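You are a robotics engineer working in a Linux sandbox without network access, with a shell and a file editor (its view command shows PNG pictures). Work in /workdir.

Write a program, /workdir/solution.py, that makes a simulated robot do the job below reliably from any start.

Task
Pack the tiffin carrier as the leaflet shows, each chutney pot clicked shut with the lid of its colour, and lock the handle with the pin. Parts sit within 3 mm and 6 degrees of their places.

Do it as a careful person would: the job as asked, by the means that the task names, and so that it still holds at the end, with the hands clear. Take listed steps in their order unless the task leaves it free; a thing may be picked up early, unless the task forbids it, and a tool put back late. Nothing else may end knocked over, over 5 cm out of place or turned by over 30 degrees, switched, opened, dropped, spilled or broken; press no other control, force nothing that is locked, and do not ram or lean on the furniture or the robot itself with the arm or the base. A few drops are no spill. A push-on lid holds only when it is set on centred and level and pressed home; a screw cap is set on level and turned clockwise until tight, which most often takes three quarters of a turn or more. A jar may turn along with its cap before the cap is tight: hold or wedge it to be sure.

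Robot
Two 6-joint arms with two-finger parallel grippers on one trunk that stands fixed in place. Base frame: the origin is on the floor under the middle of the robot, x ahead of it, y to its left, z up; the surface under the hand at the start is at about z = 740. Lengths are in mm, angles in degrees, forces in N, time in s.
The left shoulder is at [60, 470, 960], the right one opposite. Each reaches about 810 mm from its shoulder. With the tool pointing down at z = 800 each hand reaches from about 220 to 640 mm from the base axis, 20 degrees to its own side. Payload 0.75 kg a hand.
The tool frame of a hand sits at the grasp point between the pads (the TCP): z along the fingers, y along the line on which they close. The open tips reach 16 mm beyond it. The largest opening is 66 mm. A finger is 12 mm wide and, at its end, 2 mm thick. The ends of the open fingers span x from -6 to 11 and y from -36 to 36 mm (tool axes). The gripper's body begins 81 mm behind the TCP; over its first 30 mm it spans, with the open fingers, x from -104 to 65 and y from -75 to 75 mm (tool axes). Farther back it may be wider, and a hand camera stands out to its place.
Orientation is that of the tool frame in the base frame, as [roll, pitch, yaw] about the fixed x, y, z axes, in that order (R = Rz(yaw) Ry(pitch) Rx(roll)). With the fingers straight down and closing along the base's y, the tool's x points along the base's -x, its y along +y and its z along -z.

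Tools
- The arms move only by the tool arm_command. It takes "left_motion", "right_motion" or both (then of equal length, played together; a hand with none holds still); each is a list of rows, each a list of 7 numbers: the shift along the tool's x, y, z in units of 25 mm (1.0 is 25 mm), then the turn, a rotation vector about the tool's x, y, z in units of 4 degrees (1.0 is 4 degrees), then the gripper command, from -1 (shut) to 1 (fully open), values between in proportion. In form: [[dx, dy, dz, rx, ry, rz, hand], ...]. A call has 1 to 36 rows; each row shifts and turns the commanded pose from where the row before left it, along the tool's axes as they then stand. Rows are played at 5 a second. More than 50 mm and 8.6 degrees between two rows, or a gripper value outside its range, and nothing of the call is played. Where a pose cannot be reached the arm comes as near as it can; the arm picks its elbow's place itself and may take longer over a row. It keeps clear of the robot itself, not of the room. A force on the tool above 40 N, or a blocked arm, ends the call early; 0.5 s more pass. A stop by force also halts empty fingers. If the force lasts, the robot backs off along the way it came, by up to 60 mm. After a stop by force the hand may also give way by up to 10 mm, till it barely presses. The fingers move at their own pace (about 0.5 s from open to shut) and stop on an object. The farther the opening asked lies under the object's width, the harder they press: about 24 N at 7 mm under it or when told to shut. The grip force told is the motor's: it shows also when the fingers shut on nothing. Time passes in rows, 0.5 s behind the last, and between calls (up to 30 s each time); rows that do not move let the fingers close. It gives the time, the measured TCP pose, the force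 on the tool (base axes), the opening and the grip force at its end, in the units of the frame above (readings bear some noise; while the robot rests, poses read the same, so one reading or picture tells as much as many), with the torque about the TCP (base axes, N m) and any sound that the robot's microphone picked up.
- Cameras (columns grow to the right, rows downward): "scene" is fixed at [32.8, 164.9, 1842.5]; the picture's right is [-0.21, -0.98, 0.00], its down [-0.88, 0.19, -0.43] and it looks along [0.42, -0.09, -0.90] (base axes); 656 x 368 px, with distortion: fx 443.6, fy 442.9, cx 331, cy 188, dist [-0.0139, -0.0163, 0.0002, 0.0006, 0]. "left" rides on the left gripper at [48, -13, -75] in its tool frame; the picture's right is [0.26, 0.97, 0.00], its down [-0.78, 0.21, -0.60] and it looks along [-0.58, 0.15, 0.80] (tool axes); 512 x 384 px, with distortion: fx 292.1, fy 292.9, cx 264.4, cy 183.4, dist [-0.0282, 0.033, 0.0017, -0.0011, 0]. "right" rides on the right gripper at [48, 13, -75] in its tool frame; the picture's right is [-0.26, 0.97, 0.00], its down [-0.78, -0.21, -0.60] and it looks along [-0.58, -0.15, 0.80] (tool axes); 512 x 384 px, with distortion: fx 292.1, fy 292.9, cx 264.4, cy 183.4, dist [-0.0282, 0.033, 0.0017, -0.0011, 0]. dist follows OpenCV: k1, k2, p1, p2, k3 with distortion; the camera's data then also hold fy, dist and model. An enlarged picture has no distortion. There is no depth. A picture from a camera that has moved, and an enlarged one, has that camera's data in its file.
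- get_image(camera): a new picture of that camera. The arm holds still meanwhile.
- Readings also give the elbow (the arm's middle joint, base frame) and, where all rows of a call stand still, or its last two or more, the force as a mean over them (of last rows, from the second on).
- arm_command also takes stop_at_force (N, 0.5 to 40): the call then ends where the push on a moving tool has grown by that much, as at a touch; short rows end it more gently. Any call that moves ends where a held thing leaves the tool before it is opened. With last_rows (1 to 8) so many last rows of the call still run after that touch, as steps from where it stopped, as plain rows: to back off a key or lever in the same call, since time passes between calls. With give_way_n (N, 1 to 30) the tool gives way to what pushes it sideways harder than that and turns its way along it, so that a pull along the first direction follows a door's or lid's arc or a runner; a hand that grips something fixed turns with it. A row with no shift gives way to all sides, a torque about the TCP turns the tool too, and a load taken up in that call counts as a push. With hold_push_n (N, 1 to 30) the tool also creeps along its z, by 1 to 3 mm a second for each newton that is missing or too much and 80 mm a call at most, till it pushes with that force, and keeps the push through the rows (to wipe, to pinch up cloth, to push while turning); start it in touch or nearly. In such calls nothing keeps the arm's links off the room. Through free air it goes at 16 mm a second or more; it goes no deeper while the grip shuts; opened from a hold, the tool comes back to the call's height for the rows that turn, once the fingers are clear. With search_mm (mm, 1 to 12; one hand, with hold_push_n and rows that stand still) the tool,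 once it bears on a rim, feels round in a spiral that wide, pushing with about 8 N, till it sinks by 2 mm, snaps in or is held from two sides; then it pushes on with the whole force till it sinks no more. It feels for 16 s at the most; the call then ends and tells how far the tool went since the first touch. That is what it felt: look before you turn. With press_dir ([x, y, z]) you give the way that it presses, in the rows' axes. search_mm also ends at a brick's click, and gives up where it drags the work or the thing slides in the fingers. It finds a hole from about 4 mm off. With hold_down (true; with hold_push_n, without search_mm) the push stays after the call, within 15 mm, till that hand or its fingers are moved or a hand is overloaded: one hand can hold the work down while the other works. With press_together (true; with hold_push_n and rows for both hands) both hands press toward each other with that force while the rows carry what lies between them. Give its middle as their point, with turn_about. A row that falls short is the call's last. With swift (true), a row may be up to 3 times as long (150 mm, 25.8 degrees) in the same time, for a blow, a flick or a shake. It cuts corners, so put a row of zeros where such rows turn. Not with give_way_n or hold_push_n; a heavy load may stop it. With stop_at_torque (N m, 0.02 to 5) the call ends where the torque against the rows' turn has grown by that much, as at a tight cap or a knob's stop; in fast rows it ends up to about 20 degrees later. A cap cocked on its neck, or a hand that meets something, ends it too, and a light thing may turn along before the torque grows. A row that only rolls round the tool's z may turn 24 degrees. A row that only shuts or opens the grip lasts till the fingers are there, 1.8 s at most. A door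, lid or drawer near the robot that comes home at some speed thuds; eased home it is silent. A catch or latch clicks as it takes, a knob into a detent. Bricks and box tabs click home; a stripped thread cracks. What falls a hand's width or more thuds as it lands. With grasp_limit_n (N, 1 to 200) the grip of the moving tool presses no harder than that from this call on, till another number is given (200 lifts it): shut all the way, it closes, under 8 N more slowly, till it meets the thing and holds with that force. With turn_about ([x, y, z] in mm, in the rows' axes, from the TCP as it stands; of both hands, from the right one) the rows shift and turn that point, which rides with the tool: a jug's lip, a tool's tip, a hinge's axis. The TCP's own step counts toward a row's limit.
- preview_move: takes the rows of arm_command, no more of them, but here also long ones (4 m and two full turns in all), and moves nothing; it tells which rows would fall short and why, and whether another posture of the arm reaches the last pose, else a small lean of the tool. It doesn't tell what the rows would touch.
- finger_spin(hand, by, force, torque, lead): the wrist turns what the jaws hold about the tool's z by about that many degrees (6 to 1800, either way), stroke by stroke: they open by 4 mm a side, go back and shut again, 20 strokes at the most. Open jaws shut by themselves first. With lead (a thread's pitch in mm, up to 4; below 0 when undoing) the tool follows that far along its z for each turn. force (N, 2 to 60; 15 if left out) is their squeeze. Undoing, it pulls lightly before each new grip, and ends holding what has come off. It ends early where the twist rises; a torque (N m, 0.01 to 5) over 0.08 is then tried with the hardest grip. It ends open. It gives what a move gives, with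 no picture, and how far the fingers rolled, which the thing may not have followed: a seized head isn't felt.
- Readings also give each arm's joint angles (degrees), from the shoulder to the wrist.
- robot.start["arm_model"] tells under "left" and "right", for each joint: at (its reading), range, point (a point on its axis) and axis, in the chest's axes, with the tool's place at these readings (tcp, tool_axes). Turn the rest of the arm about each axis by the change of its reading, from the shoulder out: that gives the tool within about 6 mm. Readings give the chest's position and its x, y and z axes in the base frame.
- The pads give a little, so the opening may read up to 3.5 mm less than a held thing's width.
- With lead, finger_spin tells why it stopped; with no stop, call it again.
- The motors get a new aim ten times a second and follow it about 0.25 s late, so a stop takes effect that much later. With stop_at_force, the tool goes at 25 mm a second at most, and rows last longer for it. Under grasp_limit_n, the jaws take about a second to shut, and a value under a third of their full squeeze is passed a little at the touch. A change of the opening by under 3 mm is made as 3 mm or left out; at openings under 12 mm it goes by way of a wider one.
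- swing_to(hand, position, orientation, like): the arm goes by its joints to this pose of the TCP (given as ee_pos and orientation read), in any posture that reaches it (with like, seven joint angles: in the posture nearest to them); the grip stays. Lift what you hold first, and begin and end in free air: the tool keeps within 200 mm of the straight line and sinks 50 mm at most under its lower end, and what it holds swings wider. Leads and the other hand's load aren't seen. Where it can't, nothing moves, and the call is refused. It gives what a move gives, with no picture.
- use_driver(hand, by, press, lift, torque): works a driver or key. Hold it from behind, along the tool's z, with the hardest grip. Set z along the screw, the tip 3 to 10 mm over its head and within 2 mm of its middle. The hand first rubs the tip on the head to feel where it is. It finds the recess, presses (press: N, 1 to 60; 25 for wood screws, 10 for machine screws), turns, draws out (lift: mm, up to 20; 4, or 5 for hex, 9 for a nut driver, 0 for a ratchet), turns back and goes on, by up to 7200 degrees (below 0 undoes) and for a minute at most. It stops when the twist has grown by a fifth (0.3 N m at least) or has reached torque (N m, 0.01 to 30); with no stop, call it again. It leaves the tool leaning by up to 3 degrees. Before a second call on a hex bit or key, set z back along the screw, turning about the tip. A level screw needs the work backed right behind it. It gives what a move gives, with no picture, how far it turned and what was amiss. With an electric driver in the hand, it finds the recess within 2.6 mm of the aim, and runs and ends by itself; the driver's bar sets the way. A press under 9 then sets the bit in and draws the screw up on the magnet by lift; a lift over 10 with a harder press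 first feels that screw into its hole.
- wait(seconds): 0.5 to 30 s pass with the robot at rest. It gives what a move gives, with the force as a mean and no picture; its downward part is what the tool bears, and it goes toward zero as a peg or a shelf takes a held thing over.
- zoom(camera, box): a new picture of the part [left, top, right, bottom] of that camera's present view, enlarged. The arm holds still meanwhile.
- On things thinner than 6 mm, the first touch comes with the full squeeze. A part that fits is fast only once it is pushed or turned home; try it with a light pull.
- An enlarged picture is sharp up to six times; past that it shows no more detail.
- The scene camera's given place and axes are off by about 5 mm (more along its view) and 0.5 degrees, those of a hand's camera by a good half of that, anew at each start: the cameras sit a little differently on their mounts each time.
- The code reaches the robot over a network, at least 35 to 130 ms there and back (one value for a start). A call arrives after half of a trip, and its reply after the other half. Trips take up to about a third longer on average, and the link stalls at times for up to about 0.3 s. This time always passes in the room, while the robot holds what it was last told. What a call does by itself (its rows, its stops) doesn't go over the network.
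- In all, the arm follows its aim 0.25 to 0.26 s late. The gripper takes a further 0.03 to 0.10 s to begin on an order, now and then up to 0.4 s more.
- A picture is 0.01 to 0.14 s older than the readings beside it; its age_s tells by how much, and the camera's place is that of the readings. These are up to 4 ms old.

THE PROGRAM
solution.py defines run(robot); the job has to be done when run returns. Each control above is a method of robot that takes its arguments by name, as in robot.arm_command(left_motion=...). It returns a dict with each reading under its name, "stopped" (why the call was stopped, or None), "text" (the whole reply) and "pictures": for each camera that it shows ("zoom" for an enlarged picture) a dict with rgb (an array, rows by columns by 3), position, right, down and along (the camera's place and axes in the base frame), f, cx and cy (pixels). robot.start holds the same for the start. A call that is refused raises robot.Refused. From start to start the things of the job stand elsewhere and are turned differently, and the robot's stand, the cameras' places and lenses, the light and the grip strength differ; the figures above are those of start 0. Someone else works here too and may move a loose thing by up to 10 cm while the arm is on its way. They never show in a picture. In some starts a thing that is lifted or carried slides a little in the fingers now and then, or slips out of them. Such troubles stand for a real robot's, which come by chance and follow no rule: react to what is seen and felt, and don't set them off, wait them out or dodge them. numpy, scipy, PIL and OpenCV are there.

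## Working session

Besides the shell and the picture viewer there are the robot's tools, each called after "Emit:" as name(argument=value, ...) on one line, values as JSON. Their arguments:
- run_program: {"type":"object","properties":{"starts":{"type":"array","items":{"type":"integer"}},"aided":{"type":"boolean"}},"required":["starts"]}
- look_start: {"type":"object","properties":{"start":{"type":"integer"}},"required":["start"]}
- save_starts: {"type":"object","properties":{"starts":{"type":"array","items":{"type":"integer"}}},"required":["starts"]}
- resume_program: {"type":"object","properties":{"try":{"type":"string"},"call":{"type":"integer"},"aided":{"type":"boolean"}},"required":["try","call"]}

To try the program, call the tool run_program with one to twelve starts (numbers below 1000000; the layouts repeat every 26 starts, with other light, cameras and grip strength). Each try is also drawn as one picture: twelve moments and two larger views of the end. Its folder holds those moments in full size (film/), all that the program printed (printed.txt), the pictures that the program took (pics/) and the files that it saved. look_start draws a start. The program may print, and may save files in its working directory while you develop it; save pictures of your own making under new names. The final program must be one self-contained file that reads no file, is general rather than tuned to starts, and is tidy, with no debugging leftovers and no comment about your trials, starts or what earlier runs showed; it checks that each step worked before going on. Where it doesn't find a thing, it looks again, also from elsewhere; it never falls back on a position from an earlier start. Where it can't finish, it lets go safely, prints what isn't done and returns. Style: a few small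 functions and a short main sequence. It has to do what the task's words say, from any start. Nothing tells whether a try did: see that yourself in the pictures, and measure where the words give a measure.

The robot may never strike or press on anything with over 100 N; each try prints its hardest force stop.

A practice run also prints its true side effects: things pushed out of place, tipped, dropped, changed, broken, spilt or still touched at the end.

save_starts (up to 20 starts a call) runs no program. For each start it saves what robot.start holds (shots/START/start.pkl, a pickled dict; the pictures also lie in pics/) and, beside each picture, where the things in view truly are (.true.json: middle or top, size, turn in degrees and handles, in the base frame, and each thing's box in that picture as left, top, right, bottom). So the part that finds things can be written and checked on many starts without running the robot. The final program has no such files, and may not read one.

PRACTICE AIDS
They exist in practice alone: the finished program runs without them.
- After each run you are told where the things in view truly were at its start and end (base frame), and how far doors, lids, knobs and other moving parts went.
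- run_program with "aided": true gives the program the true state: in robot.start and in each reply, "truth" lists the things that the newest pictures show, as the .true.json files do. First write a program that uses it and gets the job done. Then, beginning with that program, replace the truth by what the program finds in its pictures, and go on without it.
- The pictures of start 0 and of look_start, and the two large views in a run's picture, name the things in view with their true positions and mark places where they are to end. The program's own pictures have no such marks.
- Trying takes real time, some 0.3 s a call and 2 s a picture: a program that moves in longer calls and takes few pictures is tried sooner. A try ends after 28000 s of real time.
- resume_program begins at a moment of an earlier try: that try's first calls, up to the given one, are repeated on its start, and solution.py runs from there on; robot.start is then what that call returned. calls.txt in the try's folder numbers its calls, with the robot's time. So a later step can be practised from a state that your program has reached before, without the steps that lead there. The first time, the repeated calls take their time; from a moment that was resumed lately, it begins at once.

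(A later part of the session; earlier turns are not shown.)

View /workdir/tmp/a.png

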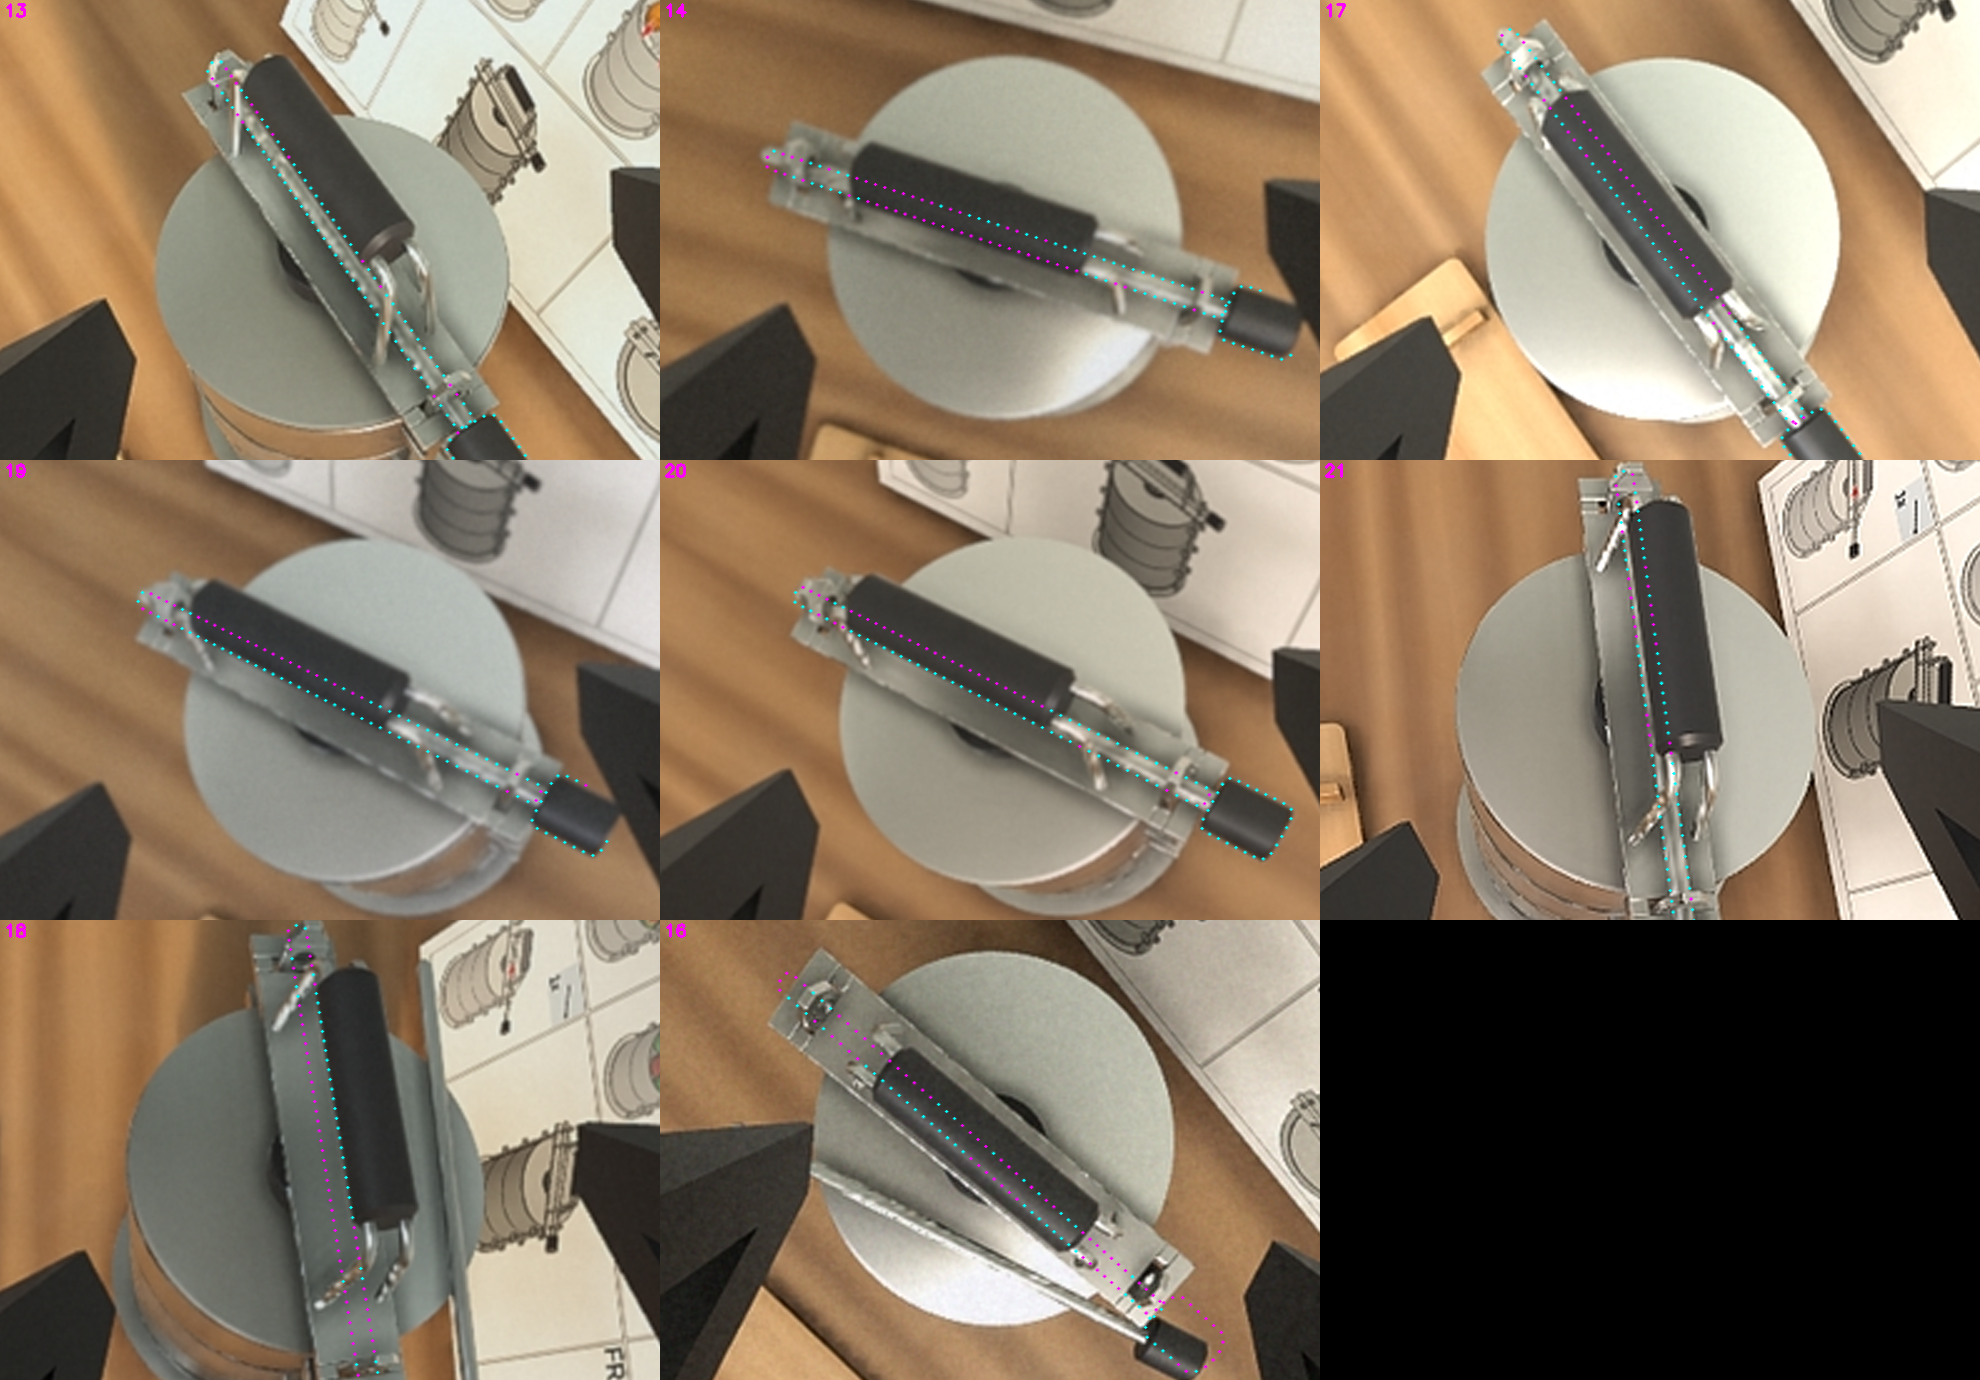

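```bash
cd /workdir; wc -l src/*.py; cat src/j_job.py
```

```text
  108 src/a_geo.py
  188 src/b_arm.py
  119 src/c_view.py
  147 src/d_shapes.py
  156 src/e_fit.py
  169 src/f_world.py
  297 src/g_plan.py
  237 src/h_look.py
  278 src/i_hand.py
  179 src/j_job.py
 1878 total


# ---------------------------------------------------------------- the job

def leaflet(world):
    """The leaflet's steps in their order: which kind of part goes where."""
    carrier, ribbed, wells, quartered = world.things[:4]
    yield TINS[0], Target(shift(Z * SEAT), carrier)
    for y in (LANE, -LANE, 0):
        yield ROLL, Target(shift([0, y, TIN_FLOOR + ROLL.rest]), ribbed, carrier)
    yield TINS[1], Target(shift(Z * PITCH), ribbed, carrier)
    for colour, x in (("green", -WELL), ("green", WELL), ("red", 0)):
        yield POTS[colour], Target(shift([x, 0, TIN_FLOOR]), wells)
    for colour in ("green", "red"):
        for pot in world.of(POTS[colour]):
            yield CAPS[colour], Target(shift(Z * CAP_HEIGHT), pot)
    yield TINS[2], Target(shift(Z * PITCH), wells, carrier)
    for x, y in itertools.product((-QUARTER, QUARTER), repeat=2):
        yield LADDOO, Target(shift([x, y, TIN_FLOOR + LADDOO.rest]), quartered, carrier)
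    yield LID, Target(shift(Z * PITCH), quartered, carrier)
    yield HANDLE, Target(shift(Z * HANDLE_HEIGHT), carrier)
    yield PIN, Target(shift(Z * HOLE_HEIGHT), carrier)


def misfit(thing, target, across=None, turned=4.5):
    """How far a thing is from its place: 1 is as far as is let pass."""
    shape, worst = thing.shape, 0.0
    across = across or (np.array([2.6, 4.0]) if shape is PIN else 2.4 if shape.small or shape is HANDLE else 1.9)
    tilted = np.inf if shape in (ROLL, LADDOO, PIN) else 1.5 if shape in (LID, *TINS) else 4.5
    for off in (inv(pose) @ thing.pose for pose in target.poses()):
        tilt, yaw = np.degrees(np.arccos(np.clip([off[2, 2], abs(off[0, 0])], -1, 1)))
        worst = max(worst, np.hypot(*off[:2, 3] / across), off[2, 3] / 3.5, tilt / tilted, yaw / turned * bool(shape.period))
    return worst


def seated(world, thing, target):
    """Whether a part is in its place, a pot's lid with a click; each correction widens what is let pass."""
    if thing.shape in CAPS.values():
        return world.packer.snapped and misfit(thing, target) < 2
    return misfit(thing, target) < 1 + 0.12 * thing.corrections


def inspect(world, arm, thing, target):
    """Measures how a part sits in the carrier; raises Trouble if it is not about in its place."""
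    shape, carrier = thing.shape, world.carrier
    view = look_at(world, arm, carry(target.pose(), shape.middle), 240)
    if thing is not world.top():
        sight_stack(world, view, 3.0)
    views, look, yaw = [into_tin(world, view) if shape.small else view], against_steel(shape), 3 * bool(shape.period)
    fitted = lambda T: fit(views, look, T, [4, 4, 3, 3, 3, yaw], reach=7.0)
    pose, share = fitted(target.pose())
    if shape is PIN and share < 0.58:
        askew = [upright(-POST * X, swing) @ shift((POST - out) * X) for out in range(0, 61, 12) for swing in range(-8, 9, 4)]
        pose, share = max((fitted(target.pose() @ T) for T in askew), key=lambda pair: pair[1])
    if not convincing(shape, share):
        raise Trouble(f"the {thing.name} is not to be seen in its place")
    if pose[2, 2] > np.cos(np.radians(1.5 if shape is LID else 8 if shape in TINS else 4)):
        pose = fit(views, look, upright(pose[:3, 3], yaw_of(pose)), [3, 3, 2, 0, 0, yaw], reach=4.0)[0]
    thing.pose = pose
    if thing is world.top() and abs((pose - target.pose())[2, 3]) < 8:
        thing.pose = upright([*pose[:2, 3], target.pose()[2, 3]], yaw_of(pose))
        offset, tilt = sight_seat(world, arm, thing)
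        if offset is not None:
            world.move_stack(carrier, shift((pose - carrier.pose)[:3, 3] * [1, 1, 0] - offset) @ carrier.pose)
        sight_posts(world, view, POSTS, [0.2, 0.2, 0, 0, 0, 0.7], [turn(Z * degrees) for degrees in range(-4, 5, 2)])
        thing.pose = pose if shape is LID else pose @ turn(tilt)


def move(world, thing, target):
    """Makes the next move of a thing: into its place, or to a spot where it can be taken better. Gives the arm."""
    thing.corrections += inside(world, thing.pose)
    shape, goal = thing.shape, target.pose()
    slight = misfit(thing, target, 9, 2 if shape is PIN else 10) < 1 and shape not in (*POTS.values(), *CAPS.values())
    if slight and shape is ROLL:
        coax(world, world.packer, thing, target)
        return world.packer
    if slight:
        thing.pose = shift((thing.pose - goal)[:3, 3] * [1, 1, 0]) @ goal
    plan = best_plan(world, thing, goal, "slide") if slight else plan_for(world, thing, goal)
    if plan.grip is None:
        raise Trouble(f"no grip reaches the {thing.name}")
    arm = plan.arm
    park(world, world.other(arm))
    if shape is PIN:
        sight_closed(world, arm)
    if slight:
        slide(world, plan, thing, target)
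        return arm
    take(world, plan, thing)
    if plan.target is goal:
        (insert_pin if shape is PIN else put)(world, arm, target)
        thing.pose = target.pose()
    else:
        lay_down(world, arm, plan.target)
        thing.pose = upright([*thing.pose[:2, 3], TABLE + shape.rest], yaw_of(thing.pose))
        arm.set_jaws(WIDEST)
        sight(arm.look(), thing)
    return arm


def finish(world, arm, thing, target):
    """Checks a part that lies in the carrier, and clicks it shut if it is a pot's lid."""
    inspect(world, arm, thing, target)
    if thing.shape in CAPS.values() and not arm.snapped and misfit(thing, target) < 2:
        click_shut(world, arm, thing)
        inspect(world, arm, thing, target)
    if seated(world, thing, target):
        thing.pose, thing.packed = upright([*thing.pose[:2, 3], target.pose()[2, 3]], yaw_of(thing.pose)), True


def empty_hand(world, arm):
    """Draws the hand out, and lays what it holds back where it came from, or else where that is easiest."""
    for attempt in range(5):
        try:
            if arm.load and not arm.holding():
                arm.load.pose, arm.load = arm.tool() @ arm.hold, None
            withdraw(arm)
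            if arm.load:
                arm.hold = inv(arm.plan.grip.pose) if attempt else arm.hold
                spots = [*free_spots(world, arm.load, arm, attempt), arm.plan.source] if attempt > 1 else [arm.load.home]
                spot = min(spots, key=lambda pose: Plan(world, arm, arm.load, pose, pose, [arm.plan.grip]).risk)
                lay_down(world, arm, spot, look=not attempt)
            return
        except MISHAPS as why:
            print(why)


def next_part(world, shape):
    """The loose part of this kind to go on with: one that is in the carrier, else the easiest to get."""
    return min((thing for thing in world.of(shape) if not thing.packed), key=lambda thing: (
        np.inf if thing.pose is None else -1 if inside(world, thing.pose)
        else 300 * thing.troubles + np.linalg.norm(thing.pose[:3, 3] - world.packer.shoulder)))


def pack(world, shape, target):
    """Brings one part of this kind into its place; after trouble it looks again and tries anew."""
    world.packer.snapped, lost = False, None
    for _ in range(20):
        arm, thing = world.packer, lost or next_part(world, shape)
        try:
            if lost or thing.pose is None:
                find_again(world, thing)
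                if thing.pose is None or shape.small or not inside(world, thing.pose):
                    find_carrier(world)
                lost, thing = None, next_part(world, shape)
            if thing.pose is None:
                raise Trouble(f"the {thing.name} is not in sight")
            if not seated(world, thing, target):
                arm = move(world, thing, target)
            if inside(world, thing.pose):
                park(world, world.other(arm))
                finish(world, arm, thing, target)
            if thing.packed:
                return
        except MISHAPS as why:
            print(why)
            lost, thing.troubles = thing, thing.troubles + 1
            for arm in world.arms:
                empty_hand(world, arm)
            if thing.troubles > 7 or any(arm.load for arm in world.arms):
                break
    raise Trouble(f"the {shape.name} could not be packed")


def run(robot):
    world = World(robot)
    try:
        survey(world)
        for shape, target in leaflet(world):
            pack(world, shape, target)
    except MISHAPS as why:
        print(f"Stopped: {why}. Not packed:", ", ".join(thing.name for thing in world.things if not thing.packed))
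    else:
        print("The carrier is packed and its handle is locked.")
    for arm in world.arms:
        try:
            park(world, arm)
        except Trouble as why:
            print(why)
```

```bash
cd /workdir; cat src/a_geo.py src/b_arm.py src/c_view.py
```

```text
"""Packs the tiffin carrier as its leaflet shows and locks the handle with the pin.

Both arms first calibrate themselves on their own pictures. Every part is then found by fitting
its outline, taken with a grip planned for clearance, measured in the hand, set down and checked.
Lengths are in mm; a pose is a 4 x 4 matrix in the base frame.
"""
import copy
import functools
import itertools
import re

import cv2
import numpy as np
from scipy import ndimage
from scipy.optimize import linear_sum_assignment
from scipy.spatial import ConvexHull, cKDTree
from scipy.spatial.transform import Rotation

X, Y, Z = np.eye(3)
TABLE = 740.0


class Trouble(Exception):
    """A step went wrong in a way that another attempt may mend."""


MISHAPS = Trouble, ValueError, cv2.error  # the last two come of a picture that shows too little to compute with


# ---------------------------------------------------------------- geometry

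def unit(v):
    v = np.asarray(v, float)
    return v / (np.linalg.norm(v, axis=-1, keepdims=True) + 1e-12)


def shift(p):
    T = np.eye(4)
    T[:3, 3] = p
    return T


def turn(degrees):
    """The pose that turns by a rotation vector."""
    T = np.eye(4)
    T[:3, :3] = cv2.Rodrigues(np.radians(np.asarray(degrees, float)))[0]
    return T


def frame(p, z, x):
    """The pose at p with this z axis and its x axis as near to x as can be."""
    z = unit(z)
    y = unit(np.cross(z, x))
    T = shift(p)
    T[:3, :3] = np.column_stack([np.cross(y, z), y, z])
    return T


def inv(T):
    return np.linalg.inv(T)


def carry(T, points):
    return np.asarray(points, float) @ T[:3, :3].T + T[:3, 3]


def twist(T):
    """The rotation vector of a pose, in degrees."""
    return np.degrees(cv2.Rodrigues(np.ascontiguousarray(T[:3, :3]))[0].ravel())


def yaw_of(T):
    return np.degrees(np.arctan2(T[1, 0], T[0, 0]))


def upright(p, yaw=0.0):
    return shift(p) @ turn(Z * yaw)


def spun(T, degrees):
    """The pose turned about its own origin, by a rotation vector in the base's axes."""
    return shift(T[:3, 3]) @ turn(degrees) @ shift(-T[:3, 3]) @ T


def blend(A, B, k):
    T = A @ turn(k * twist(inv(A) @ B))
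    T[:3, 3] = A[:3, 3] + k * (B[:3, 3] - A[:3, 3])
    return T


def between(A, B, mm, degrees):
    """Poses on the straight way from A to B, B included, in steps no longer than given."""
    n = int(max(np.linalg.norm(B[:3, 3] - A[:3, 3]) / mm, np.linalg.norm(twist(inv(A) @ B)) / degrees)) + 1
    return [blend(A, B, k / n) for k in range(1, n + 1)]


def solve(residuals, x, sigma, scales, trust=0.25):
    """Robust Gauss-Newton steps from x, one for each scale, with a prior of this sigma about zero."""
    free = np.flatnonzero(sigma)
    x = np.array(x, float)
    for scale in scales:
        r = residuals(x)
        J = np.array([residuals(x + 1e-3 * step) - r for step in np.diag(sigma)[free]]).T * 1e3
        w = trust / (scale * (1 + (r / scale) ** 2)) ** 2
        H = J.T @ (J * w[:, None]) + np.eye(len(free))
        x[free] -= sigma[free] * np.linalg.solve(H, J.T @ (w * r) + x[free] / sigma[free])
    return x


# ---------------------------------------------------------------- arms

UPPER_ARM, FOREARM, HAND = np.array([59.55, 0.0, 300.0]), 300.0, 199.7
JOINT_LOW = np.array([-120.0, -80.0, 24.0, -125.0, 11.0, -168.0])
JOINT_HIGH = np.array([120.0, 68.5, 168.0, 125.0, 121.0, 168.0])
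SPARE = np.array([1, 0.2, 1, 1, 1, 1])
DITHER = np.array([0.5, 1.2, -0.7, 0.7, 0.7, 0.7])
FADING = np.vstack([np.linspace([1.4] * 6, [0.4, 0.4, 0.1, 0.4, 0.4, 1], 14), np.linspace(1.0, 0.5, 5)[:, None] * np.eye(6)[5]])
FRICTION = np.array([0.1, 0.85, 0.35, 0.2, 0.3, 0.2])
STIFFNESS = np.array([1.2, 4.3, 3.5, 0.45, 1.0, 0.1])
FLEX = 0.2
WIDEST = 66.0
PICTURE, FOCAL = np.array([512, 384]), 292.0


def forward(q):
    """The tool's pose relative to the shoulder at these joint angles."""
    return (turn(Z * q[0]) @ turn(Y * q[1]) @ shift(UPPER_ARM) @ turn(Y * q[2]) @ shift(Z * FOREARM)
            @ turn(Z * q[3]) @ turn(Y * q[4]) @ turn(Z * q[5]) @ shift(Z * HAND))


def inverse(T):
    """The elbow-up joint angles for a tool pose relative to the shoulder; out of reach, those of the stretched arm."""
    w = T[:3, 3] - HAND * T[:3, 2]
    upper, crank = np.linalg.norm(UPPER_ARM), np.arctan2(UPPER_ARM[0], UPPER_ARM[2])
    cos = np.clip((w @ w - upper ** 2 - FOREARM ** 2) / (2 * upper * FOREARM), -1, 1)
    bend = np.arccos(cos)
    lift = np.arctan2(np.hypot(w[0], w[1]), w[2]) - np.arctan2(FOREARM * np.sin(bend), upper + FOREARM * cos)
    q = np.degrees([np.arctan2(w[1], w[0]), lift - crank, bend + crank])
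    M = (turn(Z * q[0]) @ turn(Y * (q[1] + q[2]))).T @ T
    wrist = [np.arctan2(M[1, 2], M[0, 2]), np.arccos(np.clip(M[2, 2], -1, 1)), np.arctan2(M[2, 1], -M[2, 0])]
    return np.r_[q, np.degrees(wrist)]


def sag(q):
    """By how much gravity bends each soft joint beyond its command; FLEX times that more goes unread."""
    upper, fore = np.sin(np.radians([q[1] + 11, q[1] + q[2]]))
    return np.array([0.0, 0.7 * upper + 0.7 * fore, 0.45 * fore, 0.0, 0.0, 0.0])


class Arm:
    """One arm with its calibration (joint offsets, camera mount, shoulder pose, focal length) and its camera's tint."""

    SIGMA = np.array([1, .7, .7, 2.5, 2.5, 2.5, .4, .4, .4, 3, 3, 4, .5, .5, 4, 4, 3, .003])

    def __init__(self, robot, name):
        self.robot, self.name = robot, name
        self.side = 1.0 if name == "left" else -1.0
        self.shoulder = np.array([60.0, 470.0 * self.side, 960.0])
        self.mount = frame([48, -13 * self.side, -75], [-0.58, 0.155 * self.side, 0.80], [0.259 * self.side, 0.966, 0])
        self.calibration, self.tint, self.snapped = np.zeros(len(self.SIGMA)), np.ones(3, np.float32), False
        self.read(robot.start)
        self.wish, self.command, self.bias = self.q.copy(), self.q - sag(self.q), np.zeros(6)
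        self.jaws, self.way, self.load, self.plan, self.hold = WIDEST, [], None, None, None

    def read(self, reply):
        T = shift(reply[self.name + "_ee_pos"] - self.shoulder)
        T[:3, :3] = Rotation.from_euler("xyz", reply[self.name + "_orientation"], degrees=True).as_matrix()
        self.q, self.opening, self.reply = inverse(T), reply[self.name + "_opening"], reply
        self.snapped |= bool(re.search("heard.*(snap|click)", reply["text"]))

    def base(self):
        return shift(self.shoulder + self.calibration[14:17]) @ turn([*self.calibration[12:14], 0])

    def tool(self, q=None):
        """Where the tool truly is at these joint readings, by default the present ones."""
        q = self.q if q is None else q
        return self.base() @ forward(q + self.calibration[:6] + FLEX * sag(q))

    def lens(self):
        """The camera's pose in the tool's frame."""
        return shift(self.calibration[9:12]) @ self.mount @ turn(self.calibration[6:9])

    def joints(self, T, spare=0.0):
        """The joint readings at which the tool is truly at T, or None if it cannot get there."""
        q = inverse(inv(self.base()) @ T) - self.calibration[:6]
        q -= FLEX * sag(q)
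        return q if np.all((q > JOINT_LOW + spare * SPARE) & (q < JOINT_HIGH - spare * SPARE)) else None

    def toward(self, T):
        """The joint readings for T, or, where that is just out of reach, for T leaning a little outward."""
        axis = unit(np.cross(T[:3, 2], T[:3, 3] - self.shoulder))
        for degrees in np.arange(0, 5, 0.25):
            if (q := self.joints(spun(T, degrees * axis), -1.0)) is not None:
                return q
        raise Trouble(f"the {self.name} arm cannot reach")

    def pressing(self, q, newtons):
        """The joint readings to aim at, so that a tool that is held up at q presses straight down."""
        levers = np.array([(forward(q + step) - forward(q))[2, 3] for step in np.eye(6)]) / np.radians(1000)
        return q - newtons * levers / STIFFNESS

    def mirrored(self, q):
        return np.array(q, float) * [self.side, 1, 1, self.side, 1, self.side]

    def send(self, commands, **options):
        """Plays these joint commands as rows; a call that ends early raises Trouble."""
        for start in range(0, len(commands), 36):
            part = list(np.minimum(commands[start:start + 36], JOINT_HIGH + 6 * SPARE))
            poses = [forward(q) for q in [self.command] + part]
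            steps = [inv(A) @ B for A, B in zip(poses, poses[1:])]
            rows = [[*map(float, S[:3, 3] / 25), *map(float, twist(S) / 4), 2 * self.jaws / WIDEST - 1] for S in steps]
            try:
                self.read(self.robot.arm_command(**{self.name + "_motion": rows}, **options))
                self.command, why = part[-1], self.reply["stopped"]
            except self.robot.Refused as refusal:
                why = refusal
            if why is not None:
                self.command, self.wish = self.q - sag(self.q), self.q.copy()
                self.resync()
                raise Trouble(f"the {self.name} arm stopped: {why}")

    def resync(self):
        """Sets the robot's commanded pose anew, so that it and the one kept here agree."""
        T = forward(self.command)
        like = np.insert(self.mirrored(self.command) * [-1, 1, 1, -1, 1, -1], 2, 0.0)
        try:
            self.read(self.robot.swing_to(
                hand=self.name, position=(T[:3, 3] + self.shoulder).tolist(), like=like.tolist(),
                orientation=Rotation.from_matrix(T[:3, :3]).as_euler("xyz", degrees=True).tolist()))
        except self.robot.Refused:
            pass

    def follow(self, path, dither=0.0):
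        """Passes through these joint readings, a row each. Dither frees the joints from their friction."""
        shakes = DITHER * dither * (-1.0) ** np.arange(len(path))[:, None]
        pushes = FRICTION * np.clip(np.diff([self.wish, *path], axis=0) / 0.1, -1, 1) * (0.4 if np.any(dither) else 1.0)
        extras = [*(pushes + shakes), 0 if np.any(dither) else pushes[-1], 0]
        self.wish = path[-1]
        self.send([q - sag(q) + self.bias + extra for q, extra in zip([*path, path[-1], path[-1]], extras)])

    def travel(self, *stops, mm=32.0):
        """Moves by the joints through these readings, gently at both ends."""
        fine = np.vstack([np.linspace(a, b, int(abs(a - b).max() / 3) + 2) for a, b in zip([self.wish, *stops], stops)])
        steps = [inv(forward(a)) @ forward(b) for a, b in zip(fine, fine[1:])]
        run = np.r_[0, np.cumsum([max(np.linalg.norm(S[:3, 3]) / mm, np.linalg.norm(twist(S)) / 6.5) for S in steps])]
        n = int(run[-1]) + 3
        at = np.cumsum(np.minimum(np.minimum(np.arange(1, n + 1), np.arange(n, 0, -1)), 2.5))
        self.follow(list(np.column_stack([np.interp(at / at[-1] * run[-1], run, angles) for angles in fine.T])))

    def line(self, *stops, mm=10.0, dither=1.0):
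        """Moves the tool straight through these poses; with dither it ends by letting that die away."""
        path = [self.toward(P) for A, B in zip([self.tool(self.wish), *stops], stops) for P in between(A, B, mm, 3.0)]
        if abs(np.diff([self.wish] + path, axis=0)).max() > 30:
            raise Trouble(f"the {self.name} arm cannot go straight there")
        fading = FADING if dither else FADING[:0]
        self.follow(path + [path[-1]] * len(fading), dither * np.vstack([np.ones((len(path), 6)), fading]))

    def miss(self, point=0 * Z):
        """From where this point of the tool is to where it should be."""
        return carry(self.tool(self.wish), point) - carry(self.tool(), point)

    def settle(self, T, within=0.7, height=2.5, point=0 * Z):
        """Brings the tool to T in free air, its point this near across and in height, and learns the joints' bias."""
        least = np.inf
        for attempt in range(8):
            self.line(T)
            least = min(least, np.linalg.norm(self.miss()))
            if np.linalg.norm(self.miss(point) / [within, within, height]) < 1 + 0.1 * attempt:
                return
            if least > 7 and attempt >= 2:
                self.bias = np.zeros(6)
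                raise Trouble(f"something is in the {self.name} hand's way")
            self.bias = np.clip(self.bias + np.clip(self.wish - self.q, -0.6, 0.6) / (2 + attempt / 2), -1, 1)

    def press(self, newtons):
        """Pushes straight down on what the tool touches, and eases off again."""
        shares = (0.1, 0.2, 0.4, 0.6, 0.8, 0.9, 1, 1, 1, 0.6, 0.3, 0)
        self.send([self.pressing(self.q, k * newtons) - sag(self.q) + self.bias for k in shares])
        self.wish = self.q.copy()

    def holding(self):
        return self.load is not None and self.opening > 0.5 * self.plan.grip.width

    def set_jaws(self, opening, force=200.0):
        self.jaws = float(np.clip(opening, 0, WIDEST))
        self.send([self.command] * 2, grasp_limit_n=force)

    def look(self, point=None, radius=0.0):
        """The camera's view; given a point, an enlarged view of what lies within this radius of it."""
        centre = half = PICTURE / 2
        if point is not None:
            *across, depth = carry(inv(self.tool() @ self.lens()), point)
            half = half * np.clip(FOCAL * radius / depth / half[1], 0.25, 1)
            centre = np.clip(centre + FOCAL * np.array(across) / depth, half, PICTURE - half)
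        reply = self.robot.zoom(camera=self.name, box=[int(round(edge)) for edge in (*(centre - half), *(centre + half))])
        return View(self, reply["pictures"]["zoom"])


# ---------------------------------------------------------------- pictures

WOOD = np.array([0.29, 0.38])


def finger_corners(opening):
    """The corners of each finger's hull, in the tool's frame."""
    rings = [(16.5, -4.5, 8.5, 0, 2), (-29, -22, 23, 4, 22), (-47, -28, 28, 7, 27), (-57, -22, 22, 8, 27)]
    return [np.array([[x, side * (opening / 2 + y), z] for z, x0, x1, y0, y1 in rings for x in (x0, x1) for y in (y0, y1)])
            for side in (1, -1)]


class View:
    """A picture of a hand camera, with the arm's readings at that moment."""

    def __init__(self, arm, picture):
        self.arm, self.q, self.rgb = arm, arm.q.copy(), picture["rgb"]
        self.f, self.centre = picture["f"], np.array([picture["cx"], picture["cy"]])
        self.smooth = cv2.GaussianBlur(self.rgb.astype(np.float32), (0, 0), 0.7) * arm.tint
        self.clear = np.ones(self.rgb.shape[:2], np.float32)
        self.place()
        for corners in finger_corners(arm.opening):
            self.cover(carry(arm.tool(), corners), 1.5)

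    def place(self):
        """Works out where the camera was, by the arm's present calibration."""
        self.pose = self.arm.tool(self.q) @ self.arm.lens()
        self.eye, self.focal = self.pose[:3, 3], self.f * (1 + self.arm.calibration[17])

    def project(self, points):
        P = (points - self.eye) @ self.pose[:3, :3]
        return self.centre + self.focal * P[..., :2] / np.maximum(P[..., 2:], 3.0)

    def pixel(self, point):
        """The size of a pixel at this point."""
        return max((point - self.eye) @ self.pose[:3, 2], 3.0) / self.focal

    def shadow(self, points, margin):
        """1 in the part of the picture that a convex body takes up, 0 elsewhere."""
        pad = margin * np.vstack([np.eye(3), -np.eye(3)])
        hull = cv2.convexHull(self.project((points[:, None] + pad).reshape(-1, 3)).astype(np.int32))
        return cv2.fillConvexPoly(np.zeros_like(self.clear), hull, 1.0)

    def cover(self, points, margin):
        self.clear = self.clear * (1 - self.shadow(points, margin))

    def through(self, points):
        """The view through an opening with these corners."""
        view = copy.copy(self)
        view.clear = self.clear * self.shadow(points, 0.0)
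        return view

    def sample(self, uv):
        """Colours at these pixels, and whether each is in the picture and not hidden."""
        flat = uv.reshape(-1, uv.shape[-2], 2).astype(np.float32)
        colours, clear = (cv2.remap(image, flat, None, cv2.INTER_LINEAR) for image in (self.smooth, self.clear))
        return colours.reshape(uv.shape[:-1] + (3,)), clear.reshape(uv.shape[:-1]) > 0.99


def balance_colours(arm, views):
    """Takes the colour cast out of this arm's pictures, by the hue of the wooden table."""
    hues = -np.diff(np.log(np.vstack([view.smooth[::6, ::6].reshape(-1, 3) for view in views]) + 4))
    red, blue = np.median(hues[hues.sum(1) > 0.4], axis=0) - WOOD
    for colours in [arm.tint] + [view.smooth for view in views]:
        colours *= np.exp([-red, 0, blue])


def match_features(views):
    """Pairs of like features in two views: both views' numbers and both normalised image points."""
    sift = cv2.SIFT_create(900, contrastThreshold=0.015, enable_precise_upscale=True)
    found, pairs = [], []
    for view in views:
        mask = cv2.erode(view.clear, np.ones((15, 15))).astype(np.uint8)
        keys, marks = sift.detectAndCompute(cv2.cvtColor(view.rgb, cv2.COLOR_RGB2GRAY), mask)
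        if len(keys) > 5:
            rays = (np.array([key.pt for key in keys]) - view.centre) / view.f
            found.append((views.index(view), rays, np.sqrt(marks / marks.sum(1, keepdims=True))))
    for (i, rays_i, marks_i), (j, rays_j, marks_j) in itertools.combinations(found, 2):
        cost = 1 - marks_i @ marks_j.T
        best, two = cost.argmin(1), np.partition(cost, 1, axis=1)
        good = (two[:, 0] < 0.55 * two[:, 1]) & (cost.argmin(0)[best] == np.arange(len(best)))
        if good.sum() >= 5:
            pairs.append(np.column_stack([np.tile([i, j], (good.sum(), 1)), rays_i[good], rays_j[best[good]]]))
    return np.vstack(pairs)


def feature_rays(views, pairs):
    """For both ends of each pair: the camera's rotation, its place and the ray to the feature."""
    poses, zooms = np.array([view.pose for view in views]), np.array([view.focal / view.f for view in views])
    for end in (0, 1):
        k = pairs[:, end].astype(int)
        rays = np.column_stack([pairs[:, 2 + 2 * end:4 + 2 * end] / zooms[k, None], np.ones(len(k))])
        yield poses[k, :3, :3], poses[k, :3, 3], np.einsum("nij,nj->ni", poses[k, :3, :3], rays)


def epipolar_misses(views, pairs):
    """By how many pixels the two rays of each pair miss each other."""
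    (Ra, pa, a), (Rb, pb, b) = feature_rays(views, pairs)
    na, nb = np.cross(pb - pa, a), np.cross(pb - pa, b)
    slopes = np.hstack([np.einsum("nji,nj->ni", Rb, na)[:, :2], np.einsum("nji,nj->ni", Ra, nb)[:, :2]])
    return views[0].f * np.sum(na * b, 1) / np.linalg.norm(slopes, axis=1)


def calibrate(arms, views, misses, scales, more=()):
    """Fits both arms' calibrations, and more unknowns of these sigmas, so that misses(unknowns) vanish."""
    def residuals(x):
        for arm, c in zip(arms, x[:36].reshape(2, 18)):
            arm.calibration = c.copy()
        for view in views:
            view.place()
        return misses(x[36:])

    start = np.concatenate([arm.calibration for arm in arms] + [np.zeros(len(more))])
    x = solve(residuals, start, np.r_[Arm.SIGMA, Arm.SIGMA, more], scales)
    residuals(x)
    return x[36:]
```

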